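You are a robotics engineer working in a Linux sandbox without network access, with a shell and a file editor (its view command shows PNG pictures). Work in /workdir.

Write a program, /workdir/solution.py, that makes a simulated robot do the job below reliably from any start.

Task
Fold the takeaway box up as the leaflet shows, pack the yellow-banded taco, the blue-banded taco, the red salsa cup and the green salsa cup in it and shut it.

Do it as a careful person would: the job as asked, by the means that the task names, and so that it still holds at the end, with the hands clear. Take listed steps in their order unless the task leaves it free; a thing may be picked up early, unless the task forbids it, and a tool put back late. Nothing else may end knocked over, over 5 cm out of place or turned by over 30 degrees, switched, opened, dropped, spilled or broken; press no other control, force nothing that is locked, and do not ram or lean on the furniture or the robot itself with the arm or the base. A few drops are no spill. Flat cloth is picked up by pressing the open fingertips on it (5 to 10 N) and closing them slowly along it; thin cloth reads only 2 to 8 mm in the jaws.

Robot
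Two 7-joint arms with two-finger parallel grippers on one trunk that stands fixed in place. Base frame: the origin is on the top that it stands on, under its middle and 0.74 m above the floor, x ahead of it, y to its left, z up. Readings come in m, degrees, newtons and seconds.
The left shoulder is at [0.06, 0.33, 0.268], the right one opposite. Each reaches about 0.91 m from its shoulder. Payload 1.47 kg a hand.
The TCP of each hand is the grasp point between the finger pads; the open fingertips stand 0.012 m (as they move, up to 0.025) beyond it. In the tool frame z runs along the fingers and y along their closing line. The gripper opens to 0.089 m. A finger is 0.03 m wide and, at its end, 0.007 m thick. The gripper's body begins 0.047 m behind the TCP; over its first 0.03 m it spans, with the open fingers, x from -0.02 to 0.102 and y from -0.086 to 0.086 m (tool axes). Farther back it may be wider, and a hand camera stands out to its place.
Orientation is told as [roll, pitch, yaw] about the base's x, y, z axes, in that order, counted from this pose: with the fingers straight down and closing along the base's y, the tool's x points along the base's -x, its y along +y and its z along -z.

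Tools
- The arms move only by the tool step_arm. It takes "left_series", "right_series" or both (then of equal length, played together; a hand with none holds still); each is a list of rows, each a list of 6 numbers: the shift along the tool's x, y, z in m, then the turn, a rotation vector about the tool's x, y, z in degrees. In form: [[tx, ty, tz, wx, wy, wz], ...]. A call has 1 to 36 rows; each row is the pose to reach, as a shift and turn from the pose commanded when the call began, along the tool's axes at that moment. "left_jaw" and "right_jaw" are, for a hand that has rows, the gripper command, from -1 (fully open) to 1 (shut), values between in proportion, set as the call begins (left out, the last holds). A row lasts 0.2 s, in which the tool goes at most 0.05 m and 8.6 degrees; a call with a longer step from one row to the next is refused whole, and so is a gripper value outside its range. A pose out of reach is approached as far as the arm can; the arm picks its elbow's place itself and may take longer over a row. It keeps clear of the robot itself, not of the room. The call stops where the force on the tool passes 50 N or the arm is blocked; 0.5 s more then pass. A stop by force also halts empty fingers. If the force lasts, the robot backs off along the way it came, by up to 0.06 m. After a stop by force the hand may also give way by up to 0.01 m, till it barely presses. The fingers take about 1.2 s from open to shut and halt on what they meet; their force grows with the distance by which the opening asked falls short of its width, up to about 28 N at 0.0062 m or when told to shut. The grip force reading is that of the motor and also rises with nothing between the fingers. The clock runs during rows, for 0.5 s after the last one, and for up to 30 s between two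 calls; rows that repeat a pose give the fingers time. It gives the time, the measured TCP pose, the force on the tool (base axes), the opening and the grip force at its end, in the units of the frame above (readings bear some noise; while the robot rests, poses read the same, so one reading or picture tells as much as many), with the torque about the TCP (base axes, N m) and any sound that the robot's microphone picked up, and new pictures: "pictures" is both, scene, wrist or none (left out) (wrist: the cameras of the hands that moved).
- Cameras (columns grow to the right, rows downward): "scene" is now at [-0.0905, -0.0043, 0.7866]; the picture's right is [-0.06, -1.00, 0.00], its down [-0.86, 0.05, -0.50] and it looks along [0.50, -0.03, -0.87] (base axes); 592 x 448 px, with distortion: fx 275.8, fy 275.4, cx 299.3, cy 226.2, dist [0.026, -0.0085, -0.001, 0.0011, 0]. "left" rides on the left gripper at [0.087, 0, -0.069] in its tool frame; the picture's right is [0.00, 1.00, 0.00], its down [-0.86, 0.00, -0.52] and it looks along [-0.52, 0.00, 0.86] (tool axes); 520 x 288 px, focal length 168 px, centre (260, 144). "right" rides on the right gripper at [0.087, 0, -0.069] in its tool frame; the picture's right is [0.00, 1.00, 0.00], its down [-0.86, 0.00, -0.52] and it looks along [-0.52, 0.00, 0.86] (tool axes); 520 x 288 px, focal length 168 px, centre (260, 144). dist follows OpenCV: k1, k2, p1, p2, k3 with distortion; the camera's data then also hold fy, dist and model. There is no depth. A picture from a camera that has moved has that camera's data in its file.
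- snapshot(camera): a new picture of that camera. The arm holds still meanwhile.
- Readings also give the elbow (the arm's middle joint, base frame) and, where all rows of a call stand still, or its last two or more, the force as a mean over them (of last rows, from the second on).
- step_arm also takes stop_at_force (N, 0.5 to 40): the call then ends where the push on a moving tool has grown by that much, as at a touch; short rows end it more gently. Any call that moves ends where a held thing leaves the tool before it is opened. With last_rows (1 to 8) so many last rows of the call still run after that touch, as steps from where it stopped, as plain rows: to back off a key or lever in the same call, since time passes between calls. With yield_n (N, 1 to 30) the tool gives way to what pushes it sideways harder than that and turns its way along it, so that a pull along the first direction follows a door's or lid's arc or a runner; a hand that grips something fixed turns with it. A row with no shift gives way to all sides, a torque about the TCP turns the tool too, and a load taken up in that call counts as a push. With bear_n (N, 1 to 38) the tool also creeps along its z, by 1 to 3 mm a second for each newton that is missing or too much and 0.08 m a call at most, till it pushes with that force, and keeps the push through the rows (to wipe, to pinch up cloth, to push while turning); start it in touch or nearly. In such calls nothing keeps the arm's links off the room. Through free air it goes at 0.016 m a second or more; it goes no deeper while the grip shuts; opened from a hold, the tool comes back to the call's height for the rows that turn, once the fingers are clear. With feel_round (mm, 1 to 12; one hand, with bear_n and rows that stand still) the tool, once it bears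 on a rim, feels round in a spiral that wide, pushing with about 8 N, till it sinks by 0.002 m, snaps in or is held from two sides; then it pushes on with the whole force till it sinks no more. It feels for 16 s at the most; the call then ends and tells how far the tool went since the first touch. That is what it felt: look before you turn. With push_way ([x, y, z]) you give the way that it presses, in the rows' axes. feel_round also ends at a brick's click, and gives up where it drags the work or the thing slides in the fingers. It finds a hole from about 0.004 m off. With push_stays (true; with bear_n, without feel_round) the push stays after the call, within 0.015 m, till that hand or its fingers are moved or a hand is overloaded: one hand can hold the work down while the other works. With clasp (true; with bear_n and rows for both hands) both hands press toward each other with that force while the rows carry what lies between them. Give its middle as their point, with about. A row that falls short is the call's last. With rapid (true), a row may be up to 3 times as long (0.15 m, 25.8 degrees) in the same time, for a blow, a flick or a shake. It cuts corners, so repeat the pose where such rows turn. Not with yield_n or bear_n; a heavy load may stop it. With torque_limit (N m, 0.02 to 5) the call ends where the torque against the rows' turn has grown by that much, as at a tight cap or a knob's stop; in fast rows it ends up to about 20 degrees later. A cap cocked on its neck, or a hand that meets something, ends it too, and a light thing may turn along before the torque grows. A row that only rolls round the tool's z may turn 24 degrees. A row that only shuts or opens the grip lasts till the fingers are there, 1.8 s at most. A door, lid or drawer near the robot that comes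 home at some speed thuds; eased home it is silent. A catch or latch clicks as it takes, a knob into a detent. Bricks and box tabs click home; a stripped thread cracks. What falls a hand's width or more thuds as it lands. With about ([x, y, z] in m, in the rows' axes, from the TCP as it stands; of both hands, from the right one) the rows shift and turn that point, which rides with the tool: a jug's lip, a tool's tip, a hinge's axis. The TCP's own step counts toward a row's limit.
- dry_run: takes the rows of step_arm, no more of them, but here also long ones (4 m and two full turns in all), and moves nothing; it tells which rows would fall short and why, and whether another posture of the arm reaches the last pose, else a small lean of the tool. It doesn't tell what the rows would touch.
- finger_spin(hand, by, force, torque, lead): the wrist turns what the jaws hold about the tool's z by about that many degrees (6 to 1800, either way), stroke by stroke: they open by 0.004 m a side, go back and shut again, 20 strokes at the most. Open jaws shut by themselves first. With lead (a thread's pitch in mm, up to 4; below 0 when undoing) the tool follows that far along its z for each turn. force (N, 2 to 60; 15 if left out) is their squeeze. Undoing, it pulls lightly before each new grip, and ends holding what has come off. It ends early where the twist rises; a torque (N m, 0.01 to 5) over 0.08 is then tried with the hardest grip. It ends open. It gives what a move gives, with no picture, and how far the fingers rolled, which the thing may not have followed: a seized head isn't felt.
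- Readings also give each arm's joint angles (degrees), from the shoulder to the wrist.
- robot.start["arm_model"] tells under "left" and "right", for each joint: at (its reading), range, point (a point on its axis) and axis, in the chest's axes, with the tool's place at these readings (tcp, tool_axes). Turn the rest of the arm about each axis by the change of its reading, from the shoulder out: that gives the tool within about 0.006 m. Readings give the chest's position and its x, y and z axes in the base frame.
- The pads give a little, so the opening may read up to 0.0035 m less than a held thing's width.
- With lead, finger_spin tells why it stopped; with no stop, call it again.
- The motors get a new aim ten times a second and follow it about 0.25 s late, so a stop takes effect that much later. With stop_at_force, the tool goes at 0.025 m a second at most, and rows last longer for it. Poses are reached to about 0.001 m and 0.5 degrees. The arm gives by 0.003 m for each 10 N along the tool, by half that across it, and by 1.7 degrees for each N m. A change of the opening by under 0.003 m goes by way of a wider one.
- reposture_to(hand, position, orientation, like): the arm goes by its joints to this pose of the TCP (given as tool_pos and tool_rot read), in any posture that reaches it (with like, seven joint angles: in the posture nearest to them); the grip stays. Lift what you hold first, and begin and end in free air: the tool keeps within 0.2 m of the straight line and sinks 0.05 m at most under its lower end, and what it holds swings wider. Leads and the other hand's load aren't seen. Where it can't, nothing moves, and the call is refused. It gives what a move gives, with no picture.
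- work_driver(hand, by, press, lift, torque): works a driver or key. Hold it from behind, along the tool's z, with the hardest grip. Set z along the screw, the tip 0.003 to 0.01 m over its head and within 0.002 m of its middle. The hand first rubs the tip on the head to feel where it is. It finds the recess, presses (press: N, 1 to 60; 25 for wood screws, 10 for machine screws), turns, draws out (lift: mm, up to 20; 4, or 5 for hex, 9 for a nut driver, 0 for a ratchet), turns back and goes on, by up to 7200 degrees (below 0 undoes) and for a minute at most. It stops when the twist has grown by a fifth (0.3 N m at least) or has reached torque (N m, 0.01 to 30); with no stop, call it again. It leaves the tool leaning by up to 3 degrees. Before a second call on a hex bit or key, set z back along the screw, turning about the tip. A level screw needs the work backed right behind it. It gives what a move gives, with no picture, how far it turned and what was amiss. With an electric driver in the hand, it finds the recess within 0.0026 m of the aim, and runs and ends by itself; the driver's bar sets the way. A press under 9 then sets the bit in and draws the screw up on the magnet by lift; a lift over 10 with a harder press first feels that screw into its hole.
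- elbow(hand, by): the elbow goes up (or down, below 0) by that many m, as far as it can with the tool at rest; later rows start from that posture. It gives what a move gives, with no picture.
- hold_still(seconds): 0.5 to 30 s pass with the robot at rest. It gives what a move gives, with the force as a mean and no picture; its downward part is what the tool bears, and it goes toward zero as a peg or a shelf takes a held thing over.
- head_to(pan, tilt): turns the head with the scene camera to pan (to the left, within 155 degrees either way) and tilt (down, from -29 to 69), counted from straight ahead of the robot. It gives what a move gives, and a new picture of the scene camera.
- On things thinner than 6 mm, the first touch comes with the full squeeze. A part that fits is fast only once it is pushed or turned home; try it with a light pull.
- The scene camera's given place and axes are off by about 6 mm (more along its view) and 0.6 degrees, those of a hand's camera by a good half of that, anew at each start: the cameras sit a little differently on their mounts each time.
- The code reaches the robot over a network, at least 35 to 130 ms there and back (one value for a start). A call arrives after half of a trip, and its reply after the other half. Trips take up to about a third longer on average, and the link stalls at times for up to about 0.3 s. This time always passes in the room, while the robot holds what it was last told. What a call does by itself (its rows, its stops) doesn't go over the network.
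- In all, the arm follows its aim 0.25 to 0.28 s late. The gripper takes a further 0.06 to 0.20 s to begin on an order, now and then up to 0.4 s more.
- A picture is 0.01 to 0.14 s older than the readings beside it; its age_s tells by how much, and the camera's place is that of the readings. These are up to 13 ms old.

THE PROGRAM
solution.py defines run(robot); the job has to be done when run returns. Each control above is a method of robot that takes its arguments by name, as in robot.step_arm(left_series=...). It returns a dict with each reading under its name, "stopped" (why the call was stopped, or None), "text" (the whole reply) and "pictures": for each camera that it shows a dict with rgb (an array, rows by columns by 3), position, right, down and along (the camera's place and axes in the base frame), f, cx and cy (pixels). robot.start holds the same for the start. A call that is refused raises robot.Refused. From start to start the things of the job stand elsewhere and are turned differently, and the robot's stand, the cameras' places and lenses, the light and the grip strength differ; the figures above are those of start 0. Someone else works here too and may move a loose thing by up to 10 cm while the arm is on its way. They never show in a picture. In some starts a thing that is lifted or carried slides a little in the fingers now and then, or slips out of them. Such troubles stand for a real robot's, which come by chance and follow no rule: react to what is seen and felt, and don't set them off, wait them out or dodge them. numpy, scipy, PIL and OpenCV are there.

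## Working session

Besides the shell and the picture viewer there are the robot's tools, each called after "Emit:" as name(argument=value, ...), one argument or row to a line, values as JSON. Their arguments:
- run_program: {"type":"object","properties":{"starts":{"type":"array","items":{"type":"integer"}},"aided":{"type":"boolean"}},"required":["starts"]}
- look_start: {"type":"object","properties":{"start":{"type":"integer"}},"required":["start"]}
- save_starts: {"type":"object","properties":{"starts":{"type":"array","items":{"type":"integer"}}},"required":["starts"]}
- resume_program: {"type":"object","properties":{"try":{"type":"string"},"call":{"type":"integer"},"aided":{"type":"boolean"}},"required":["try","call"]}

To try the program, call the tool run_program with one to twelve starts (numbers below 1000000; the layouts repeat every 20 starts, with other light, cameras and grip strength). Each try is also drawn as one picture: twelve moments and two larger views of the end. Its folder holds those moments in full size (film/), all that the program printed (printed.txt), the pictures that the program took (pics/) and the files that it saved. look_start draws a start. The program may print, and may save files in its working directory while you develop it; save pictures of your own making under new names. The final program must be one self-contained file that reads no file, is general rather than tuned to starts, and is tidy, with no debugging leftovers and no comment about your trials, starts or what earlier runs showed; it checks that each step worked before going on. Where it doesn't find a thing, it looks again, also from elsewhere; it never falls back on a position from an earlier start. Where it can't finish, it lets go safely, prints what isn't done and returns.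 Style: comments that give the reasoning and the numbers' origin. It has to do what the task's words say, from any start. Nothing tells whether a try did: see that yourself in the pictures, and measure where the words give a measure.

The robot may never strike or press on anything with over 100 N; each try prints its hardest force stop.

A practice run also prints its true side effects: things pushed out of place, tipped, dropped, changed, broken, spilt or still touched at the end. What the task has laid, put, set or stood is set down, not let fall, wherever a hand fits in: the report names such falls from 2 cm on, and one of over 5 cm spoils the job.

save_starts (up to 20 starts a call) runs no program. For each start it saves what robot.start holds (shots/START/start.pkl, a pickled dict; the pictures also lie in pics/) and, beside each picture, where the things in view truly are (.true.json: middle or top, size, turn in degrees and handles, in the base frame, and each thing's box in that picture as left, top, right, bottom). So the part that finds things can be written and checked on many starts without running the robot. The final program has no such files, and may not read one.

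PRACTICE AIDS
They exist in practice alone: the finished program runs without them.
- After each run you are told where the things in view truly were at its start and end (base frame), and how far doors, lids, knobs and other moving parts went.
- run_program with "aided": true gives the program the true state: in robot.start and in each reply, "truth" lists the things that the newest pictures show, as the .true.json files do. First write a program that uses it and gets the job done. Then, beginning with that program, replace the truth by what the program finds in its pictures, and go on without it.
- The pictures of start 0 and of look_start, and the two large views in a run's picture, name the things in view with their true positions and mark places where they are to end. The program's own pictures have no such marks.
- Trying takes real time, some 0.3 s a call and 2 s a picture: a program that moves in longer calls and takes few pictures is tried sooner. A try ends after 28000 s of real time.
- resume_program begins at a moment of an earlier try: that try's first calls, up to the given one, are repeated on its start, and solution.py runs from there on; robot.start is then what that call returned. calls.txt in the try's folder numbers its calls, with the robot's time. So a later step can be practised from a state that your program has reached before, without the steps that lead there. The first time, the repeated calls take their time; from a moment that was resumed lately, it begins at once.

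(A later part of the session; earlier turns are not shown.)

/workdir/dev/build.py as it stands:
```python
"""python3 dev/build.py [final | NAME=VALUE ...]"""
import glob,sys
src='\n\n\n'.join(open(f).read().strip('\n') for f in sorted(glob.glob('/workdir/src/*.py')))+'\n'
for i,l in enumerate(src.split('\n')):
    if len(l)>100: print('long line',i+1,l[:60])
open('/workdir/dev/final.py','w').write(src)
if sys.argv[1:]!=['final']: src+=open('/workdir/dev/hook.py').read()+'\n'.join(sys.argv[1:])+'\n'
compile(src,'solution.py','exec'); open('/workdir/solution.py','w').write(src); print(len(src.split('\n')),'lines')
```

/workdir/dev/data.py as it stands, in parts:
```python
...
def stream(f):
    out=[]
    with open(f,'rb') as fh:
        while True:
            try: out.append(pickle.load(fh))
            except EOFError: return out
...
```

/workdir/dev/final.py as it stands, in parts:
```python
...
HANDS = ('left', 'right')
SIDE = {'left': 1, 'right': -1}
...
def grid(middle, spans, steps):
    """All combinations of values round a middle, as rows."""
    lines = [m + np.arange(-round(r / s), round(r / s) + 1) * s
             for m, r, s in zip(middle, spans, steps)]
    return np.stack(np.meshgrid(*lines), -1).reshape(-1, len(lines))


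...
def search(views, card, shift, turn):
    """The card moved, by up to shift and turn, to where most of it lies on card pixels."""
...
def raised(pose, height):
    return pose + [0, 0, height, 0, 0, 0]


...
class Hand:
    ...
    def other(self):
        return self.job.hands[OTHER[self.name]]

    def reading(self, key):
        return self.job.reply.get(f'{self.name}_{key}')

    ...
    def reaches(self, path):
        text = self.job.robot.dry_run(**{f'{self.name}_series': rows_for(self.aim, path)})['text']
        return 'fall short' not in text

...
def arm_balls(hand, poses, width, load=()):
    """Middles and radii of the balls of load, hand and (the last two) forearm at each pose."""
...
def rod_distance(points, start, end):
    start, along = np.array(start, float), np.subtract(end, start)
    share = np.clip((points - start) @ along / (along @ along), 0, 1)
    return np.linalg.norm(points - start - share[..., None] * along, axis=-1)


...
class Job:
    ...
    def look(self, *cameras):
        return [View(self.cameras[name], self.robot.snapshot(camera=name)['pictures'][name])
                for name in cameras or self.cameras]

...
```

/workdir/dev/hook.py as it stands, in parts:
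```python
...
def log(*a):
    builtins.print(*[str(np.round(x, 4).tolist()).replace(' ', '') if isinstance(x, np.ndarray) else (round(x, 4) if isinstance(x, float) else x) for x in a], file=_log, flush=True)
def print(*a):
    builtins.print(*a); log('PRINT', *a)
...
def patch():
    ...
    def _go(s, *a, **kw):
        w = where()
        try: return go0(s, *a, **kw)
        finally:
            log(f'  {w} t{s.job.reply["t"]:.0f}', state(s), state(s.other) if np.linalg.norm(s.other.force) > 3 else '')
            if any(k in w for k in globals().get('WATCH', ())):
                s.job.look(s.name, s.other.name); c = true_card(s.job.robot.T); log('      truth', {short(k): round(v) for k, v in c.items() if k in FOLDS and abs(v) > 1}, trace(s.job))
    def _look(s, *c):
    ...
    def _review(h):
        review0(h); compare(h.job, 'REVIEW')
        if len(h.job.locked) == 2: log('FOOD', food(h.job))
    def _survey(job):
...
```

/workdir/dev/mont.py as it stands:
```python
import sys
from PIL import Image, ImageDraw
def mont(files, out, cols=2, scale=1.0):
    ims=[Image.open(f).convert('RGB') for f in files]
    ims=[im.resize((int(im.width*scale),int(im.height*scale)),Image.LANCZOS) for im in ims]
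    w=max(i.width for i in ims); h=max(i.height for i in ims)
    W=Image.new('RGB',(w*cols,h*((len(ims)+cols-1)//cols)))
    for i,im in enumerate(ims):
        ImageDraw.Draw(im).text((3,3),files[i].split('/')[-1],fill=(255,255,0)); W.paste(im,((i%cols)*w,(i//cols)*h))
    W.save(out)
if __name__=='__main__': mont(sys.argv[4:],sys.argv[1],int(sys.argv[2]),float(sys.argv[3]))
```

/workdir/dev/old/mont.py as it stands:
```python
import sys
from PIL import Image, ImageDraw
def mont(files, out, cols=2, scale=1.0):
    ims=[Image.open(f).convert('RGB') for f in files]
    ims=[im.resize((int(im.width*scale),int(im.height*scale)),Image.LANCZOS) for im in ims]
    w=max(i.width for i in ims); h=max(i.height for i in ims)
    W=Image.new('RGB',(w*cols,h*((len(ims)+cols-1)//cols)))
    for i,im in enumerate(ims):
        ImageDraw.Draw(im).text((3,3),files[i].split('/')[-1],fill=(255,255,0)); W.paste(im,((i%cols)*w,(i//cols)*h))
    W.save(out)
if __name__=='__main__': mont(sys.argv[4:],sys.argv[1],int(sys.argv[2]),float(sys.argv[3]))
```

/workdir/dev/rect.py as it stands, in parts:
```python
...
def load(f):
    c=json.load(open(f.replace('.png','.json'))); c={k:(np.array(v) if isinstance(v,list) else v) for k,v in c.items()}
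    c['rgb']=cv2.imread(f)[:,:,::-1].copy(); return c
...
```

Emit:
run_program(
  starts=[0,3],
  aided=true,
)

```text
start 0: the program ran to its end; ended at 469 s after 211 calls; force stops 0; side effects: none; picture: runs/078_start0/film.png
truly, at the start (base frame, m): takeaway box middle [0.277, 0.038, 0.002], turned 80.0 degrees; yellow-banded taco middle [0.093, -0.197, 0.014], turned 5.0 degrees; takeaway box inside top [0.273, 0.039, 0.003], turned 80.0 degrees; blue-banded taco middle [0.212, -0.279, 0.014], turned 111.0 degrees; red salsa cup middle [0.233, 0.344, 0.015], turned 48.0 degrees; green salsa cup middle [0.306, 0.318, 0.015], turned -81.0 degrees; takeaway box right inner wall middle [0.31, 0.227, 0.002], turned to 0.0 degrees (shut 90.0, open 0.0); takeaway box right wall top middle [0.305, 0.196, 0.002], turned to 0.0 degrees (shut 90.0, open 0.0); takeaway box left front ear middle [0.345, -0.099, 0.002], turned to -0.0 degrees (shut 90.0, open 0.0); takeaway box front wall middle [0.368, 0.022, 0.002], turned to 0.0 degrees (shut 90.0, open 0.0); takeaway box right front ear middle [0.389, 0.144, 0.002], turned to -0.0 degrees (shut 90.0, open 0.0); takeaway box right outer wall middle [0.299, 0.164, 0.002], turned to 0.0 degrees (shut 90.0, open 0.0); takeaway box right back ear middle [0.208, 0.176, 0.002], turned to 0.0 degrees (shut 90.0, open 0.0); takeaway box left outer wall middle [0.254, -0.087, 0.002], turned to 0.0 degrees (shut 90.0, open 0.0); takeaway box left wall top middle [0.248, -0.119, 0.002], turned to 0.0 degrees (shut 90.0, open 0.0); takeaway box left inner wall middle [0.243, -0.15, 0.002], turned to 0.0 degrees (shut 90.0, open 0.0)
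truly, at the end (base frame, m): takeaway box middle [0.277, 0.038, 0.002], turned 80.0 degrees; yellow-banded taco middle [0.093, -0.197, 0.014], turned 5.0 degrees; takeaway box inside top [0.273, 0.039, 0.003], turned 80.0 degrees; blue-banded taco middle [0.212, -0.279, 0.014], turned 111.0 degrees; red salsa cup middle [0.233, 0.344, 0.015], turned 48.0 degrees; green salsa cup middle [0.306, 0.318, 0.015], turned -81.0 degrees; takeaway box right front ear middle [0.389, 0.144, 0.002], turned to -0.0 degrees (shut 90.0, open 0.0); takeaway box left front ear middle [0.345, -0.099, 0.002], turned to -0.0 degrees (shut 90.0, open 0.0); takeaway box right outer wall middle [0.299, 0.164, 0.002], turned to 0.0 degrees (shut 90.0, open 0.0); takeaway box right wall top middle [0.305, 0.196, 0.002], turned to 0.0 degrees (shut 90.0, open 0.0); takeaway box right inner wall middle [0.31, 0.227, 0.002], turned to 0.0 degrees (shut 90.0, open 0.0); takeaway box front wall middle [0.368, 0.022, 0.002], turned to 0.0 degrees (shut 90.0, open 0.0); takeaway box left wall top middle [0.248, -0.119, 0.002], turned to 0.0 degrees (shut 90.0, open 0.0); takeaway box left inner wall middle [0.243, -0.15, 0.002], turned to 0.0 degrees (shut 90.0, open 0.0); takeaway box left outer wall middle [0.254, -0.087, 0.002], turned to 0.0 degrees (shut 90.0, open 0.0); takeaway box right back ear middle [0.208, 0.176, 0.002], turned to 0.0 degrees (shut 90.0, open 0.0)
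truly, parts that move: takeaway box right inner wall turns from 90 (shut) to 0 (open) degrees: 0 at the start, 0 to 0 on the way, 0 at the end; takeaway box right wall top turns from 90 (shut) to 0 (open) degrees: 0 at the start, 0 to 0 on the way, 0 at the end; takeaway box left front ear turns from 90 (shut) to 0 (open) degrees: -0 at the start, -0 to -0 on the way, -0 at the end; takeaway box front wall turns from 90 (shut) to 0 (open) degrees: 0 at the start, 0 to 0 on the way, 0 at the end; takeaway box right front ear turns from 90 (shut) to 0 (open) degrees: -0 at the start, -0 to -0 on the way, -0 at the end; takeaway box right outer wall turns from 90 (shut) to 0 (open) degrees: 0 at the start, 0 to 0 on the way, 0 at the end; takeaway box right back ear turns from 90 (shut) to 0 (open) degrees: 0 at the start, 0 to 0 on the way, 0 at the end; takeaway box left outer wall turns from 90 (shut) to 0 (open) degrees: 0 at the start, 0 to 0 on the way, 0 at the end

start 3: the program ran to its end; ended at 158 s after 852 calls; force stops 0; side effects: none; picture: runs/078_start3/film.png
truly, at the start (base frame, m): takeaway box middle [0.226, 0.087, 0.002], turned 87.0 degrees; yellow-banded taco middle [0.222, -0.231, 0.014], turned -47.0 degrees; takeaway box inside top [0.222, 0.087, 0.003], turned 87.0 degrees; blue-banded taco middle [0.277, -0.345, 0.014], turned 19.0 degrees; red salsa cup middle [0.364, 0.384, 0.015], turned -133.0 degrees; takeaway box left front ear middle [0.313, -0.04, 0.002], turned to -0.0 degrees (shut 90.0, open 0.0); takeaway box right front ear middle [0.324, 0.206, 0.002], turned to -0.0 degrees (shut 90.0, open 0.0); takeaway box left wall top middle [0.219, -0.073, 0.002], turned to 0.0 degrees (shut 90.0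, open 0.0); takeaway box left outer wall middle [0.221, -0.04, 0.002], turned to 0.0 degrees (shut 90.0, open 0.0); takeaway box front wall middle [0.319, 0.083, 0.002], turned to 0.0 degrees (shut 90.0, open 0.0); takeaway box left inner wall middle [0.218, -0.104, 0.002], turned to 0.0 degrees (shut 90.0, open 0.0); takeaway box right inner wall middle [0.235, 0.279, 0.002], turned to 0.0 degrees (shut 90.0, open 0.0); takeaway box right wall top middle [0.234, 0.247, 0.002], turned to 0.0 degrees (shut 90.0, open 0.0); takeaway box right outer wall middle [0.232, 0.215, 0.002], turned to 0.0 degrees (shut 90.0, open 0.0); takeaway box left back ear middle [0.129, -0.032, 0.002], turned to 0.0 degrees (shut 90.0, open 0.0); takeaway box back wall middle [0.133, 0.091, 0.002], turned to -0.0 degrees (shut 90.0, open 0.0)
truly, at the end (base frame, m): takeaway box middle [0.226, 0.087, 0.002], turned 87.0 degrees; yellow-banded taco middle [0.222, -0.231, 0.014], turned -47.0 degrees; takeaway box inside top [0.222, 0.087, 0.003], turned 87.0 degrees; blue-banded taco middle [0.277, -0.345, 0.014], turned 19.0 degrees; red salsa cup middle [0.364, 0.384, 0.015], turned -133.0 degrees; takeaway box right front ear middle [0.324, 0.206, 0.002], turned to -0.0 degrees (shut 90.0, open 0.0); takeaway box right wall top middle [0.234, 0.247, 0.002], turned to 0.0 degrees (shut 90.0, open 0.0); takeaway box right outer wall middle [0.232, 0.215, 0.002], turned to 0.0 degrees (shut 90.0, open 0.0); takeaway box right inner wall middle [0.235, 0.279, 0.002], turned to 0.0 degrees (shut 90.0, open 0.0); takeaway box front wall middle [0.319, 0.083, 0.002], turned to 0.0 degrees (shut 90.0, open 0.0); takeaway box left front ear middle [0.313, -0.04, 0.002], turned to -0.0 degrees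 (shut 90.0, open 0.0); takeaway box left inner wall middle [0.218, -0.104, 0.002], turned to 0.0 degrees (shut 90.0, open 0.0); takeaway box left wall top middle [0.219, -0.073, 0.002], turned to 0.0 degrees (shut 90.0, open 0.0); takeaway box right back ear middle [0.14, 0.215, 0.002], turned to 0.0 degrees (shut 90.0, open 0.0); takeaway box left outer wall middle [0.221, -0.04, 0.002], turned to 0.0 degrees (shut 90.0, open 0.0); takeaway box back wall middle [0.133, 0.091, 0.002], turned to -0.0 degrees (shut 90.0, open 0.0)
truly, parts that move: takeaway box left front ear turns from 90 (shut) to 0 (open) degrees: -0 at the start, -0 to -0 on the way, -0 at the end; takeaway box right front ear turns from 90 (shut) to 0 (open) degrees: -0 at the start, -0 to -0 on the way, -0 at the end; takeaway box left wall top turns from 90 (shut) to 0 (open) degrees: 0 at the start, 0 to 0 on the way, 0 at the end; takeaway box left outer wall turns from 90 (shut) to 0 (open) degrees: 0 at the start, 0 to 0 on the way, 0 at the end; takeaway box front wall turns from 90 (shut) to 0 (open) degrees: 0 at the start, 0 to 0 on the way, 0 at the end; takeaway box left inner wall turns from 90 (shut) to 0 (open) degrees: 0 at the start, 0 to 0 on the way, 0 at the end; takeaway box right inner wall turns from 90 (shut) to 0 (open) degrees: 0 at the start, 0 to 0 on the way, 0 at the end; takeaway box right wall top turns from 90 (shut) to 0 (open) degrees: 0 at the start, 0 to 0 on the way, 0 at the end
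```

```bash
cd /workdir; awk '/CASE/{printf "\n%s %s %s: ",$1,$2,$3} /shut:(5|46)/{printf "%s%s ", $4,$5} /!!|UPSET/{print}' runs/078_start0/log.txt | cut -c1-330; python3 - <<'E'
import sys; sys.path.insert(0,'dev')
from data import *
import collections,re
G=stream('runs/078_start3/grid.pkl')
print(collections.Counter(re.sub(r'[\d.]+','#',g[-1])[:330] for g in G).most_common(12))
last=None
for c,h,g,p,gap,t in G:
    if (c,h)!=last: print('\n',c,h,end=': '); last=(c,h); key=None
    ok='fall short' not in t; alt='another' in t
    if c[0]=='t':
        if (g[0],g[1])!=key: print(f' |{g[0]}/{g[1]}',end=' '); key=(g[0],g[1])
        print(f"{g[2]}{'Y' if ok else 'a' if alt else 'n'}{gap*1000:.0f}",end=' ')
    elif ok or alt: print(f"{g[0]}/{g[1]}{'Y' if ok else 'a'}{gap*1000:.0f}",end=' ')
E
```

```text
CASE 0.344 -0.021: e[-1,0,0]F[0,0,0] e[-1,0,-1]F[0,0,0] e[0,0,-1]F[0,0,0] e[0,1,-1]F[0,0,0] e[0,1,-1]F[0,0,0] e[0,1,1]F[0,0,0] e[0,0,0]F[0,0,0] e[0,0,0]F[0,0,0] e[0,0,-1]F[0,0,0] e[0,0,0]F[0,0,0] e[1,0,0]F[0,0,0] 
CASE 0.33 0: e[-1,0,0]F[0,0,1] e[1,1,0]F[0,0,0] e[1,0,0]F[0,0,0] e[2,1,0]F[0,0,0] e[1,0,0]F[0,0,0] e[1,1,-1]F[0,0,0] e[0,1,0]F[0,0,0] e[0,0,0]F[0,0,0] e[0,0,0]F[0,0,0] e[0,0,0]F[0,0,0] e[0,0,0]F[0,0,1] 
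CASE 0.315 0: e[-1,0,0]F[-1,0,0] e[0,1,0]F[0,0,0] e[0,2,-1]F[0,0,0] e[-1,2,0]F[0,0,0] e[0,1,0]F[0,0,0] e[0,1,0]F[0,0,0] e[0,2,0]F[0,-1,0] e[0,1,0]F[0,0,0] e[0,1,0]F[0,0,0] e[0,0,0]F[0,0,0] e[0,1,0]F[0,0,-1] 
CASE 0.315 -0.03: e[-1,0,-1]F[0,0,0] e[0,0,0]F[0,0,0] e[0,0,0]F[0,0,0] e[0,0,0]F[0,0,0] e[1,1,0]F[0,0,0] e[0,1,0]F[0,0,0] e[0,1,0]F[0,0,0] e[0,0,0]F[0,0,0] e[0,0,0]F[0,0,0] e[0,0,-1]F[0,0,0] e[0,1,1]F[1,0,0] 
CASE 0.345 -0.05: e[0,0,-1]F[0,0,0] e[0,1,0]F[0,0,0] e[0,1,0]F[0,0,0] e[0,1,-1]F[0,0,0] e[0,1,-1]F[0,0,0] e[0,1,-1]F[0,0,0] e[1,2,-1]F[0,0,0] e[1,2,1]F[0,0,0] e[1,1,-1]F[0,0,0] e[0,1,-1]F[0,0,0] e[0,1,0]F[0,1,-1] 
CASE 0.315 0.03:    !! step_arm ['the left upper arm leant on something, up to 4 N']
e[-1,-1,-2]F[0,0,0] e[1,1,0]F[0,0,0] e[0,0,1]F[0,0,0] e[0,1,1]F[0,0,0] e[0,1,0]F[0,0,0] e[1,0,0]F[0,0,0] e[1,1,-1]F[0,0,0] e[1,2,0]F[0,0,0] e[0,1,-1]F[0,0,0] e[0,1,-1]F[0,0,0] e[0,2,-1]F[0,0,1] 
CASE 0.35 0.0: e[-1,-1,0]F[0,0,1] e[1,3,0]F[0,0,0] e[1,2,0]F[0,0,0] e[0,2,0]F[0,0,0] e[0,0,0]F[0,0,0] e[0,1,-1]F[0,0,0] e[0,1,0]F[0,0,0] e[1,1,-1]F[0,0,0] e[0,1,0]F[0,0,0] e[1,1,0]F[0,0,0] e[1,2,0]F[0,-1,1] 
[('every row is in reach', 318), ('left hand would fall short: row #, # (row #: the arm would meet the other arm; short by # m and # degrees; another posture of the arm reaches the last pose)', 52), ("right hand would fall short: row #, # (row #: the arm would meet the robot's body; short by # m and # degrees; no clear posture reaches the last pose from here)", 31), ('left hand would fall short: row #, #, # (row #: the arm would meet the other arm; short by # m and # degrees; no clear posture reaches the last pose from here)', 30), ('left hand would fall short: row #, #, # (row #: the arm would meet the other arm; short by # m and # degrees; another posture of the arm reaches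 the last pose)', 27), ('left hand would fall short: row #, # (row #: the arm would meet the other arm; short by # m and # degrees; no clear posture reaches the last pose from here; it does with the tool turned by [-#, #, #] degrees about the base axes)', 23), ("left hand would fall short: row #, #, # (row #: the arm would meet the robot's body; short by # m and # degrees; no clear posture reaches the last pose from here)", 21), ("left hand would fall short: row #, # (row #: the arm would meet the robot's body; short by # m and # degrees; another posture of the arm reaches the last pose)", 20), ('right hand would fall short: row #, #, # (row #: the arm would meet the other arm; short by # m and # degrees; another posture of the arm reaches the last pose)', 17), ("left hand would fall short: row #, # (row #: the arm would meet the robot's body; short by # m and # degrees; no clear posture reaches the last pose from here; it does with the tool turned by [-#, -#, #] degrees about the base axes)", 16), ('left hand would fall short: row #, #, # (row #: the arm would meet the other arm; short by # m and # degrees; no clear posture reaches the last pose from here; it does with the tool turned by [-#, -#, -#] degrees about the base axes)', 15), ('left hand would fall short: row #, # (row #: the arm would meet the other arm; short by # m and # degrees; no clear posture reaches the last pose from here)', 14)]

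 ('t', 0.053, -0.225, 156) left:  |156/-25 -15n-34  |156/-12 -8n-34 -15n-26  |156/0 0n-31 -8n-24 -15n-16  |156/12 0n-18 -8n-30 8n-23 -15n-30 15n-27  |156/20 0n-29 8n-14 15n-17  |156/28 8n-8 15n-9  |336/-50 0n-20 -8n-15 8n-31 -15n-14 15n-28  |336/-38 0n-34 -8n-14 -15n-27  |336/-25 -8n-20 -15n-34  |336/-12 0n-19 -8n-24 8n-29 -15n-30 15n-30  |336/0 0n-31 8n-24 15n-16  |336/12 8n-34 15n-26  |336/20 15n-30  |336/28 15n-33 
 ('t', 0.053, -0.225, 156) right:  |156/12 -15n-21  |156/20 -8n-23 -15n-2  |156/28 0n-15 -8n-3 8n-29 -15n0  |336/-50 0n-16 -8n-15 8n-14 -15n-14 15n-12  |336/-38 0n-13 -8n-14 8n-11 -15n-27 15n-9  |336/-25 0n-31 8n-10 15n-7  |336/-12 15n-23  |336/28 15n-34 
 ('t', 0.158, -0.267, 101) left:  |101/-12 0n-32 -8n-24 -15n-19  |101/0 0n-25 -8n-16 -15n-20  |101/12 0n-14 -8n-14 8n-21 -15n-21 15n-25  |101/20 0n-6 -8n-14 8n-12 -15n-22 15n-17  |101/28 0n-6 -8n-15 8n-4 -15n-22 15n-8  |281/-50 0n-9 -8n-7 8n-7 -15n-9 15n-5  |281/-38 0n-5 -8n-4 8n-3 -15n-16 15n-1  |281/-25 0n-6 -8n-11 8n-1 -15n-19 15n2  |281/-12 0n-15 -8n-21 8n-7 -15n-26 15n1  |281/0 0n-25 8n-16 15n-7  |281/12 0n-33 8n-24 15n-14 
 ('t', 0.158, -0.267, 101) right:  |101/-50 -8n-32 -15n-25  |101/-38 -8n-32 -15n-23  |101/-25 -15n-27  |101/0 -15n-32  |101/12 -15n-11  |101/20 -8n-16 -15n6  |101/28 0n-13 -8n5 8n-29 -15n9  |281/-50 0n-9 -8n-7 8n-7 -15n-7 15n-5  |281/-38 0n-5 -8n-4 8n-3 -15n-16 15n-1  |281/-25 0n-28 8n-5 15n2  |281/-12 15n-13  |281/0 15n-32  |281/20 15n-31  |281/28 15n-18 
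 ('t', 0.043, -0.164, 147) left:  |147/-50 0n6 -8Y8 8n-4 -15Y1 15n-17  |147/-38 0n9 -8a13 8n-17 -15a18  |147/-25 0n3 -8a20 8n-32 -15a26  |147/-12 0n12 -8a28 8n-21 -15a37  |147/0 0n-16 -8a-7 8n-9 -15a10 15n-6  |147/12 15a-25  |147/28 15a-32  |327/-50 0a-10 -8a-6 8a-17 -15a-2 15a-15  |327/-38 0n-32 -8a-30 -15a-22  |327/-12 -15a-25  |327/0 0n-16 -8n-9 8a-7 -15n-6 15a10  |327/12 0n12 -8n-22 8a30 15a37  |327/20 0n4 -8n-33 8a22 15a30  |327/28 0n5 -8n-31 8a15 15a23 
 ('t', 0.043, -0.164, 147) right:  |147/-50 -15Y-12  |147/-38 -15Y-15  |147/-25 -15Y-18  |147/-12 -15Y-11  |147/0 -8Y-18 -15Y10  |147/12 0Y-9 -8Y17 8Y-30 -15Y2  |147/20 0Y21 -8Y-2 8Y3 -15Y-28 15Y-9  |147/28 0Y22 -8Y-14 8Y36 15Y26  |327/-50 0Y35 -8Y28 8a11 -15Y19 15n-8  |327/-38 0Y24 -8Y31 8a-7 -15Y20 15n-34  |327/-25 0Y26 -8Y20 8Y-8 -15Y10  |327/-12 0Y-10 -8a-30 8Y15 15Y4  |327/0 8Y-18 15Y10  |327/12 15Y-9  |327/20 15Y-15  |327/28 15Y-14 
 ('t', 0.076, -0.187, 151) left:  |151/-50 0n-15 -8n-9 8n-20 -15n-14 15n-25  |151/-38 0n-13 -8n-6 8n-20 -15n1 15n-25  |151/-25 0n-10 -8n-3 8n-17 -15a6  |151/-12 0n-5 -8a3 8n-30 -15a12  |151/0 0n2 -8a11 8n-16 -15a20  |151/12 0n-28 -8a-18 8n-17 -15a-8 15n-1  |151/20 -8a-34 15n-14  |151/28 15a-26  |331/-50 0a-33 -8a-34 -15a-22  |331/-38 -15a-31  |331/-25 -15n-24  |331/-12 0n-27 -8n-16 8a-18 -15n-1 15a-7  |331/0 0n2 -8n-16 8a11 15a20  |331/12 0n-6 -8n-31 8a4 15a13  |331/20 0n-10 -8n-24 8n-0 15a10  |331/28 0n-13 -8n-22 8n-3 -15n-30 15a7 
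 ('t', 0.076, -0.187, 151) right:  |151/-50 0n-29 -8n-9 -15n-3  |151/-38 -8n-19 -15n1  |151/-25 -15Y-8  |151/-12 -15Y-14  |151/0 -15Y-5  |151/12 -8Y-12 -15Y16  |151/20 0Y-17 -8Y10 -15Y5  |151/28 0Y11 -8Y8 8Y-7 -15Y-20 15Y-20  |331/-50 0Y22 -8Y24 8Y9 -15Y20 15a-15  |331/-38 0Y24 -8Y21 8Y4 -15a9 15n-24  |331/-25 0Y-3 -8Y-22 8Y19 15Y-5  |331/-12 8Y-13 15Y14  |331/0 15Y-5  |331/12 15Y-12  |331/20 15Y-9  |331/28 8n-30 15Y0 
 ('t', 0.112, -0.494, -22) right:  |-22/-50 -15Y-11  |-22/-38 -15Y-14  |-22/-25 -15Y-15  |-22/-12 -15Y-7  |-22/0 -8Y-13 -15Y15  |-22/12 0Y-3 -8Y22 8Y-24 -15Y46  |-22/20 0Y26 -8Y49 8Y9 -15Y69 15Y-3  |-22/28 0Y57 -8Y68 8Y42 -15Y72 15Y32  |158/-50 0Y39 -8Y29 8Y48 -15Y19 15Y55  |158/-38 0Y44 -8Y32 8Y54 -15Y20 15Y62  |158/-25 0Y41 -8Y25 8Y61 -15Y15 15Y64  |158/-12 0Y-4 -8a-25 8Y21 15Y44  |158/0 8Y-13 15Y15  |158/12 15Y-6  |158/20 15Y-12  |158/28 15Y-12 
 ('t', 0.057, -0.479, -73) left:  |-73/-50 -15n-29  |-73/-38 -15n-29 
 ('t', 0.057, -0.479, -73) right:  |-73/0 -15Y-32  |-73/12 0Y-12 -8Y-0 8Y-17 -15Y14 15Y-16  |-73/20 0Y23 -8Y33 8Y19 -15Y46 15Y20  |-73/28 0Y58 -8Y63 8Y55 -15Y66 15Y56  |107/-50 0Y6 -8Y-5 8Y16 -15Y-14 15Y25  |107/-38 0Y8 -8Y-5 8Y20 -15Y-16 15Y30  |107/-25 0Y9 -8Y-5 8Y18 -15a-19 15Y26  |107/-12 0a-14 -8n-19 8Y-3 -15n-23 15Y6  |107/0 15a-32 
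 ('t', 0.095, -0.182, 42) left:  |42/-50 0n-25 8n-15 15n-4  |42/-38 8n-7 15n3  |42/-25 8n-5 15a-11  |42/-12 0n-15 8n-9  |42/0 0n25 -8n8 8n-0 -15n-1 15a-17  |42/12 0a44 -8a35 8a29 -15a28 15a13  |42/20 0Y44 -8Y36 8Y52 -15Y24 15Y33  |42/28 0Y15 -8Y9 8Y33 -15Y-6 15Y52  |222/-50 0Y-33 -8Y-15 -15Y1  |222/-38 0a-12 -8a8 8a-27 -15a28 15a-28  |222/-25 0a20 -8a33 8a10 -15a44 15a2  |222/-12 0a5 -8a18 8a-7 -15a14 15n-17  |222/0 0n-5 -8n-0 8n-18 -15a-17 15n-30  |222/12 0n-16 -8n-9  |222/20 0n-34 -8n1 -15n-24  |222/28 -8n-4 -15n0 
 ('t', 0.095, -0.182, 42) right:  |42/0 15Y-15  |42/12 0Y-15 -8Y-27 8Y4 -15Y-33 15Y24  |42/20 0Y18 -8Y8 8Y35 -15Y3 15Y53  |42/28 0Y15 -8Y9 8Y33 -15Y20 15Y52  |222/-50 0Y-33 -8Y-15 -15Y1  |222/-38 0Y-12 -8Y8 8Y-27 -15Y28 15Y-14  |222/-25 0Y20 -8Y33 8Y10 -15Y44 15Y0  |222/-12 0Y-16 -8Y3 8Y-29 -15Y22 15n-35  |222/0 -15Y-15 
 ('t', 0.079, -0.167, -168) left:  |-168/-50 15a-34  |-168/-38 0Y-9 -8Y-20 8a-11 -15Y-21 15a3  |-168/-25 0Y33 -8Y27 8a27 -15Y25 15a22  |-168/-12 0Y27 -8Y36 8a20 -15Y35 15n11  |-168/0 0n9 -8a-1 8n3 -15Y-5 15n-26  |-168/12 0n-20 8n-8  |-168/20 0a-28 8n-2 15n-32  |-168/28 0a-23 8n-1 15n-12  |12/-50 0n7 -8n1 8a-9 -15n-3 15a-19  |12/-38 0a-11 -8n1 -15n-4  |12/-25 0a-27 -8n3 -15n-21  |12/-12 0n-20 -8n-8 15a-34  |12/0 0n9 -8n3 8a-1 -15n-26 15a-5  |12/12 0Y28 -8a20 8Y38 -15n11 15Y36  |12/20 0Y34 -8a26 8Y35 -15a19 15Y36  |12/28 0Y19 -8Y21 8Y11 -15Y24 15Y8 
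 ('t', 0.079, -0.167, -168) right:  |-168/-50 8Y-30 15Y-5  |-168/-38 0Y1 -8Y-20 8Y9 -15Y-21 15Y15  |-168/-25 0Y10 -8Y27 8Y-12 -15Y25 15Y-28  |-168/-12 0Y-27 -8Y5 -15Y33  |-168/0 -8Y-15 -15Y16  |-168/12 -8Y-22 -15Y10  |-168/20 -8Y-18 -15Y14  |-168/28 -8Y-8 -15Y22  |12/-50 0n-12 -8n-31 8Y13 15Y21  |12/-38 0Y-27 8Y2 15Y24  |12/-25 8Y-15 15Y15  |12/-12 8Y-23 15Y9  |12/0 8Y-15 15Y16  |12/12 0Y-26 8Y6 15Y35  |12/20 0Y-3 -8Y-28 8Y26 15Y36  |12/28 0Y23 -8Y2 8Y11 -15Y-14 15Y8 
 ('t', 0.151, -0.193, -50) left:  |-50/-50 8n-20 15n-6  |-50/-38 0a-23 8a-2 15a19  |-50/-25 0a9 -8a-14 8a26 -15a-29 15a43  |-50/-12 0a26 -8n18 8a35 -15n8 15a39  |-50/0 0a19 -8n3 8a29 -15n-27 15a29  |-50/12 0a14 -8n-6 8a24 15Y22  |-50/20 0n12 -8n2 8Y22 -15n-27 15Y10  |-50/28 0n10 -8n-5 8Y19 -15n-20 15Y7  |130/-50 -15a-30  |130/-38 0n-11 -8Y-1 8n-26 -15Y-1  |130/-25 0n11 -8Y20 8n4 -15Y1 15n-15  |130/-12 0a14 -8a24 8n-5 -15Y19  |130/0 0a19 -8a29 8n3 -15a29 15n-27  |130/12 0a26 -8a36 8n17 -15a39 15n8  |130/20 0a14 -8a38 8a-7 -15a38 15n-19  |130/28 0a-3 -8a15 8a-20 -15a29 
 ('t', 0.151, -0.193, -50) right:  |-50/-50 0Y-24 -8Y-17 8Y-20 -15Y-2 15Y-6  |-50/-38 0Y10 -8Y15 8Y14 -15a11 15Y26  |-50/-25 0Y7 -8Y-15 8Y33 -15a-32 15Y47  |-50/-12 0a-28 8Y4 15Y32  |-50/0 8Y-14 15Y17  |-50/12 8Y-20 15Y13  |-50/20 8Y-15 15Y17  |-50/28 8Y-4 15Y24  |130/-50 0n-3 -8n16 8n-22 -15Y23  |130/-38 0n-21 -8Y7 -15Y25  |130/-25 -8Y-11 -15Y18  |130/-12 -8Y-21 -15Y11  |130/0 -8Y-14 -15Y17  |130/12 0Y-27 -8Y5 -15Y35  |130/20 0Y-5 -8Y24 8Y-31 -15Y38  |130/28 0Y20 -8Y33 8Y-2 -15Y29 15Y-18 
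 ('c', 0.025, 0.221, 0) left: 60/-38a0 90/-38a-14 120/-38a4 120/-25a-10 240/28a21 270/28a19 300/28a2 
 ('c', 0.025, 0.221, 0) right: 120/-38a4 120/-25a-7 270/12a-26 270/28a-35 300/12a-6 300/28a5 
 ('c', 0.098, 0.193, 0) left: 0/28Y-4 30/-38a17 30/-25a-15 60/-38a-24 60/-25a18 90/-38a5 90/-25a4 120/-38a4 120/-25a3 150/-38a-17 150/-25a18 180/-38Y17 180/-25a-13 210/28a-5 240/12a-30 240/28a14 270/12a-19 270/28a29 300/12a-19 300/28Y42 330/12a-30 330/28Y23 
 ('c', 0.098, 0.193, 0) right: 0/28a11 60/-25a-22 60/0a4 90/-38Y21 90/-25a4 120/-38Y18 120/-25a3 150/-38a-17 150/-25a18 150/0a2 180/-38a-3 180/-25a9 210/12a-10 240/0a16 240/12a-1 240/28a-31 270/0a-2 270/12a-1 270/28a1 300/0a9 300/12a31 300/28a42 330/0a17 330/12a30 330/28a20 
```

```bash
cd /workdir; cat > dev/lib.py <<'E'
import sys,time; sys.path.insert(0,'/workdir/dev')
from data import *
exec(compile(open('/workdir/dev/final.py').read(),'final','exec'))
E
python3 - <<'E'
import sys; sys.path.insert(0,'dev')
from lib import *
import collections
G=stream('runs/078_start3/grid.pkl')
class H: pass
rows=[]
for c,h,g,p,gap,t in G:
    s=SIDE[h]
    if c[2]*s<0: continue
    hand=H(); hand.shoulder=np.array([.06,.33*s,.268])
    m,r=arm_balls(hand,np.array([p,raised(p,.09)]),.063 if c[0]=='t' else .069)
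    col=(rod_distance(m[:,:-2],hand.shoulder*[1,1,0],hand.shoulder)-.072-r[:-2]).min(0)
    post=(rod_distance(m,(0,0,0),(-.03,0,.8))-.03-r).min()
    L=np.linalg.norm(m[:,-3]-hand.shoulder,axis=1).min()
    why='Y' if 'fall short' not in t else re.search(r'\(row (\d+): ([^;]*)',t).group(1)+re.search(r'\(row (\d+): ([^;]*)',t).group(2)[-12:]+('a' if 'another' in t else '')
    rows.append((c,g,col.min(),int(col.argmin()),post,L,why,p))
for lo in range(-35,50,5):
    print(lo,collections.Counter((r[6],r[3]) for r in rows if lo<=r[2]*1000<lo+5 and r[0][0]=='t').most_common(9))
for r in rows:
    if r[0][0]=='c' and r[4]>0 and r[2]>0: print(r[0][1:3],r[1],[round(v*1000) for v in (r[2],r[4],r[5])],r[6],round(r[7][3]))
E
```

```text
-35 [(("3robot's body", 6), 2), (("4robot's body", 2), 1)]
-30 [(("4robot's body", 8), 1)]
-25 [(("4robot's body", 6), 3), (("4robot's body", 8), 1)]
-20 [(("4robot's body", 8), 2), (("4robot's body", 2), 2), (("4robot's body", 0), 1), (("4robot's body", 6), 1), (("5robot's body", 8), 1)]
-15 [(("4robot's body", 0), 6), (("4robot's body", 8), 2), (("5robot's bodya", 8), 1)]
-10 [(("4robot's body", 0), 7), (("4robot's body", 4), 3), (("4robot's body", 6), 3), (("4robot's body", 2), 2), (("4robot's body", 8), 1), (("4robot's bodya", 8), 1), (('Y', 8), 1)]
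-5 [(("4robot's body", 0), 5), (("4robot's body", 4), 3), (("4robot's body", 6), 2), (("4robot's body", 2), 2), (('Y', 8), 1)]
0 [(("5robot's body", 6), 3), (('Y', 8), 3), (("4robot's body", 4), 2), (("4robot's body", 2), 2), (("5robot's body", 4), 1), (("4robot's body", 0), 1), (("5robot's bodya", 8), 1)]
5 [(('Y', 2), 3), (("5robot's body", 4), 2), (('Y', 8), 2), (('Y', 6), 1), (("5robot's body", 2), 1), (("4robot's body", 6), 1)]
10 [(('Y', 6), 3), (('Y', 2), 3), (("5robot's body", 6), 2), (("5robot's bodya", 8), 1), (('Y', 8), 1)]
15 [(('Y', 6), 8), (('Y', 2), 6), (('Y', 8), 3), (("5robot's body", 6), 1)]
20 [(('Y', 6), 9), (('Y', 2), 8), (('Y', 0), 4), (('Y', 8), 4), (('5he shoulder)a', 8), 1), (("4robot's bodya", 0), 1), (('5he shoulder)a', 2), 1)]
25 [(('Y', 6), 13), (('Y', 2), 10), (('Y', 8), 4), (('Y', 0), 3), (("5robot's bodya", 2), 2), (("5robot's body", 0), 1), (('5he shoulder)a', 8), 1), (('Y', 11), 1)]
30 [(('Y', 2), 11), (('Y', 6), 9), (('Y', 8), 4), (('Y', 11), 3), (('Y', 4), 2)]
35 [(('Y', 6), 8), (('Y', 2), 7), (('Y', 8), 5), (('Y', 4), 2), (('Y', 11), 2)]
40 [(('Y', 2), 7), (('Y', 6), 5), (('Y', 0), 5), (('Y', 8), 3), (('Y', 11), 2), (('Y', 4), 2)]
45 [(('Y', 6), 8), (('Y', 0), 7), (('Y', 8), 4), (('Y', 4), 4), (('Y', 2), 3), (('Y', 11), 1)]
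(0.025, 0.221) (30, -38, 0) [7, 88, 259] 4robot's body 210
(0.025, 0.221) (60, -38, 0) [3, 8, 275] 4he shoulder)a 240
(0.025, 0.221) (120, -38, 0) [4, 56, 254] 3he shoulder)a -60
(0.025, 0.221) (210, 28, 0) [8, 89, 221] 4robot's body 30
(0.025, 0.221) (240, 28, 0) [27, 33, 236] 4he shoulder)a 60
(0.025, 0.221) (270, 28, 0) [23, 20, 234] 4he shoulder)a 90
(0.025, 0.221) (300, 28, 0) [5, 65, 217] 4he shoulder)a 120
(0.098, 0.193) (0, 28, 0) [11, 137, 211] Y 180
(0.098, 0.193) (30, -38, 0) [17, 31, 242] 4he shoulder)a 210
(0.098, 0.193) (30, -25, 0) [9, 53, 200] 4he shoulder)a 210
(0.098, 0.193) (60, -25, 0) [18, 26, 233] 4he shoulder)a 240
(0.098, 0.193) (90, -38, 0) [30, 27, 301] 5he shoulder)a 270
(0.098, 0.193) (90, -25, 0) [4, 51, 250] 5he shoulder)a 270
(0.098, 0.193) (120, -38, 0) [31, 97, 301] 3he shoulder)a -60
(0.098, 0.193) (120, -25, 0) [3, 103, 250] 3he shoulder)a -60
(0.098, 0.193) (150, -38, 0) [33, 111, 282] 3he shoulder)a -30
(0.098, 0.193) (150, -25, 0) [18, 109, 234] 3he shoulder)a -30
(0.098, 0.193) (180, -38, 0) [17, 140, 243] Y 0
(0.098, 0.193) (180, -25, 0) [9, 135, 202] 4he shoulder)a 0
(0.098, 0.193) (210, 28, 0) [10, 47, 210] 4he shoulder)a 30
(0.098, 0.193) (240, 12, 0) [29, 52, 185] 4he shoulder)a 60
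(0.098, 0.193) (240, 28, 0) [33, 14, 244] 4he shoulder)a 60
(0.098, 0.193) (270, 12, 0) [31, 75, 196] 4he shoulder)a 90
(0.098, 0.193) (270, 28, 0) [51, 44, 262] 5he shoulder)a 90
(0.098, 0.193) (300, 12, 0) [31, 112, 196] 5he shoulder)a 120
(0.098, 0.193) (300, 28, 0) [52, 101, 262] Y 120
(0.098, 0.193) (330, 12, 0) [30, 108, 185] 5he shoulder)a 150
(0.098, 0.193) (330, 28, 0) [33, 110, 245] Y 150
```

```bash
cd /workdir; python3 - <<'E'
import sys; sys.path.insert(0,'dev')
from lib import *
import collections
G=stream('runs/078_start3/grid.pkl')
print(collections.Counter((g[1],re.search(r'\(row \d+: ([^;]*)',g[-1]).group(1)) for g in G if 'short' in g[-1]))
for s in (0,3,15):
    st=pickle.load(open(f'shots/{s}/start.pkl','rb'))
    for h in HANDS:
        m=st['arm_model'][h]; print(s,h,m['at'])
print(m['range']); print(st['arm_model']['left']['range'])
for h in HANDS: print(np.round(st['arm_model'][h]['point'],3).tolist(),np.round(st['arm_model'][h]['axis'],2).tolist(),st['arm_model'][h]['tcp'])
E
python3 dev/mont.py /tmp/a.png 3 0.9 $(ls runs/078_start0/pics/*scene.png | tail -7 | head -3) runs/073_start19/film/* 2>/dev/null; ls runs/073_start19/film
```

```text
Counter({('left', 'the arm would meet the other arm'): 217, ('left', "the arm would meet the robot's body"): 125, ('right', "the arm would meet the robot's body"): 79, ('right', 'the arm would meet the other arm'): 71, ('left', 'joint 1, 2 at its end (1 is at the shoulder)'): 20, ('left', 'joint 1, 7 at its end (1 is at the shoulder)'): 10, ('right', 'joint 4, 7 at its end (1 is at the shoulder)'): 3, ('left', 'joint 2 at its end (1 is at the shoulder)'): 1, ('left', 'joint 1, 2, 7 at its end (1 is at the shoulder)'): 1})
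0 left [56.13, -40.4, -38.14, 132.52, -23.84, 82.01, -151.26]
0 right [-12.51, 16.3, 44.18, 96.79, -11.88, 71.71, -145.7]
3 left [74.76, 67.41, -115.82, 111.88, 58.63, 103.3, 133.79]
3 right [40.79, -12.57, -2.13, 116.93, -0.48, 75.63, -141.16]
15 left [15.42, 24.59, 24.42, 85.55, -10.42, 72.11, -138.92]
15 right [-83.44, -15.19, -0.16, 121.11, -0.05, 74.08, 96.41]
[[-175.0, 175.0], [-116.0, 118.0], [-175.0, 175.0], [-3.0, 181.0], [-175.0, 175.0], [-95.0, 178.0], [-175.0, 175.0]]
[[-175.0, 175.0], [-116.0, 118.0], [-175.0, 175.0], [-3.0, 181.0], [-175.0, 175.0], [-95.0, 178.0], [-175.0, 175.0]]
[[0.06, 0.33, 0.0], [0.06, 0.33, 0.0], [0.178, 0.298, 0.266], [0.214, 0.265, 0.247], [0.486, 0.046, 0.214], [0.486, 0.046, 0.214], [0.544, -0.004, 0.117]] [[0.0, 0.0, -1.0], [0.27, 0.96, 0.0], [-0.4, 0.11, -0.91], [0.6, 0.78, -0.17], [-0.72, 0.63, 0.31], [0.66, 0.75, 0.0], [-0.0, 0.0, 1.0]] [0.5435, -0.0039, -0.0329]
[[0.06, -0.33, 0.0], [0.06, -0.33, 0.0], [0.051, -0.254, 0.283], [0.057, -0.304, 0.297], [0.096, -0.652, 0.277], [0.096, -0.652, 0.277], [0.104, -0.728, 0.18]] [[0.0, 0.0, 1.0], [0.99, 0.11, 0.0], [-0.03, 0.26, 0.96], [0.99, 0.11, 0.0], [0.11, -0.96, -0.27], [0.99, 0.11, -0.0], [-0.0, -0.0, -1.0]] [0.1045, -0.728, 0.0303]
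00_0s.png
01_99s.png
02_188s.png
03_369s.png
04_479s.png
05_633s.png
06_771s.png
07_918s.png
08_966s.png
09_1064s.png
10_1153s.png
11_1234s.png
```

```bash
cd /workdir; python3 - <<'E'
import re
h=open('dev/hook.py').read()
h=h.replace("s.job.look(s.name, s.other.name); c =","s.job.look(); log('      joints', *[np.round(q.reading('joint angles')).astype(int) for q in s.job.hands.values()]); c =")
h=h.replace("        if len(h.job.locked) == 2: log('FOOD'","        log('  joints', *[np.round(q.reading('joint angles')).astype(int) for q in h.job.hands.values()])\n        if len(h.job.locked) == 2: log('FOOD'")
open('dev/hook.py','w').write(h)
E
python3 dev/build.py "WATCH=('shut',)"
```

```text
1961 lines
```

Emit:
resume_program(
  try="073_start19",
  call=536,
  aided=true,
)

```text
start 19: the program ran to its end; ended at 1245 s after 171 calls; force stops 1, the hardest at 50 N; side effects: none; picture: runs/079_start19/film.png
truly, at the start (base frame, m): takeaway box middle [0.209, -0.059, 0.002], turned 123.0 degrees; yellow-banded taco middle [0.221, -0.34, 0.014], turned 117.0 degrees; takeaway box inside top [0.205, -0.061, 0.003], turned 123.0 degrees; blue-banded taco middle [0.318, -0.328, 0.014], turned -92.0 degrees; red salsa cup middle [0.244, 0.24, 0.015], turned 18.0 degrees; green salsa cup middle [0.213, 0.369, 0.015], turned -107.0 degrees; takeaway box left inner wall middle [0.312, -0.22, 0.002], turned to 0.0 degrees (shut 90.0, open 0.0); takeaway box front wall middle [0.287, -0.009, 0.002], turned to 0.0 degrees (shut 90.0, open 0.0); takeaway box left wall top middle [0.295, -0.193, 0.002], turned to 0.0 degrees (shut 90.0, open 0.0); takeaway box right front ear middle [0.219, 0.095, 0.002], turned to -0.0 degrees (shut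 90.0, open 0.0); takeaway box left front ear middle [0.352, -0.113, 0.002], turned to -0.0 degrees (shut 90.0, open 0.0); takeaway box left outer wall middle [0.277, -0.166, 0.002], turned to 0.0 degrees (shut 90.0, open 0.0); takeaway box left back ear middle [0.198, -0.212, 0.002], turned to 0.0 degrees (shut 90.0, open 0.0); takeaway box right outer wall middle [0.14, 0.049, 0.002], turned to 0.0 degrees (shut 90.0, open 0.0); takeaway box right wall top middle [0.122, 0.076, 0.002], turned to 0.0 degrees (shut 90.0, open 0.0); takeaway box right inner wall middle [0.105, 0.103, 0.002], turned to 0.0 degrees (shut 90.0, open 0.0)
truly, at the end (base frame, m): takeaway box right wall top middle [0.391, 0.074, 0.06], turned to 90.1 degrees (shut 90.0, open 0.0); takeaway box left wall top middle [0.379, -0.116, 0.06], turned to 85.4 degrees (shut 90.0, open 0.0); takeaway box right outer wall middle [0.391, 0.078, 0.031], turned to 89.5 degrees (shut 90.0, open 0.0); takeaway box right lid wing middle [0.391, 0.064, 0.036], turned to 95.3 degrees (shut 90.0, open 0.0); takeaway box right inner wall middle [0.391, 0.07, 0.031], turned to 89.2 degrees (shut 90.0, open 0.0); takeaway box left lid wing middle [0.381, -0.107, 0.036], turned to 92.1 degrees (shut 90.0, open 0.0); takeaway box left outer wall middle [0.379, -0.119, 0.031], turned to 89.5 degrees (shut 90.0, open 0.0); takeaway box left inner wall middle [0.38, -0.112, 0.032], turned to 93.8 degrees (shut 90.0, open 0.0); takeaway box lid middle [0.385, -0.021, 0.057], turned to 90.8 degrees (shut 90.0, open 0.0); takeaway box front wall middle [0.449, -0.025, 0.03], turned to 89.0 degrees (shut 90.0, open 0.0); takeaway box back wall middle [0.322, -0.017, 0.031], turned to 91.3 degrees (shut 90.0, open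 0.0)
truly, parts that move: takeaway box left inner wall turns from 90 (shut) to 0 (open) degrees: 0 at the start, 0 to 110 on the way, 93.8 at the end; takeaway box front wall turns from 90 (shut) to 0 (open) degrees: 0 at the start, 0 to 154.4 on the way, 89 at the end; takeaway box left wall top turns from 90 (shut) to 0 (open) degrees: 0 at the start, 0 to 97.5 on the way, 85.4 at the end; takeaway box right front ear turns from 90 (shut) to 0 (open) degrees: -0 at the start, -57.6 to 150.2 on the way, 89.6 at the end; takeaway box left front ear turns from 90 (shut) to 0 (open) degrees: -0 at the start, -57.6 to 152 on the way, 89.6 at the end; takeaway box left outer wall turns from 90 (shut) to 0 (open) degrees: 0 at the start, 0 to 90.4 on the way, 89.5 at the end; takeaway box left back ear turns from 90 (shut) to 0 (open) degrees: 0 at the start, -27.3 to 140.6 on the way, 89.5 at the end; takeaway box right outer wall turns from 90 (shut) to 0 (open) degrees: 0 at the start, -0.1 to 90.5 on the way, 89.5 at the end
While trying to shut the lid: the left hand was stopped: stopped in row 4 (left hand): the force on the tool passed its limit at 50 N (the readings are from after the stop); the commanded pose is now the measured one.
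The box is folded, packed and shut.
```

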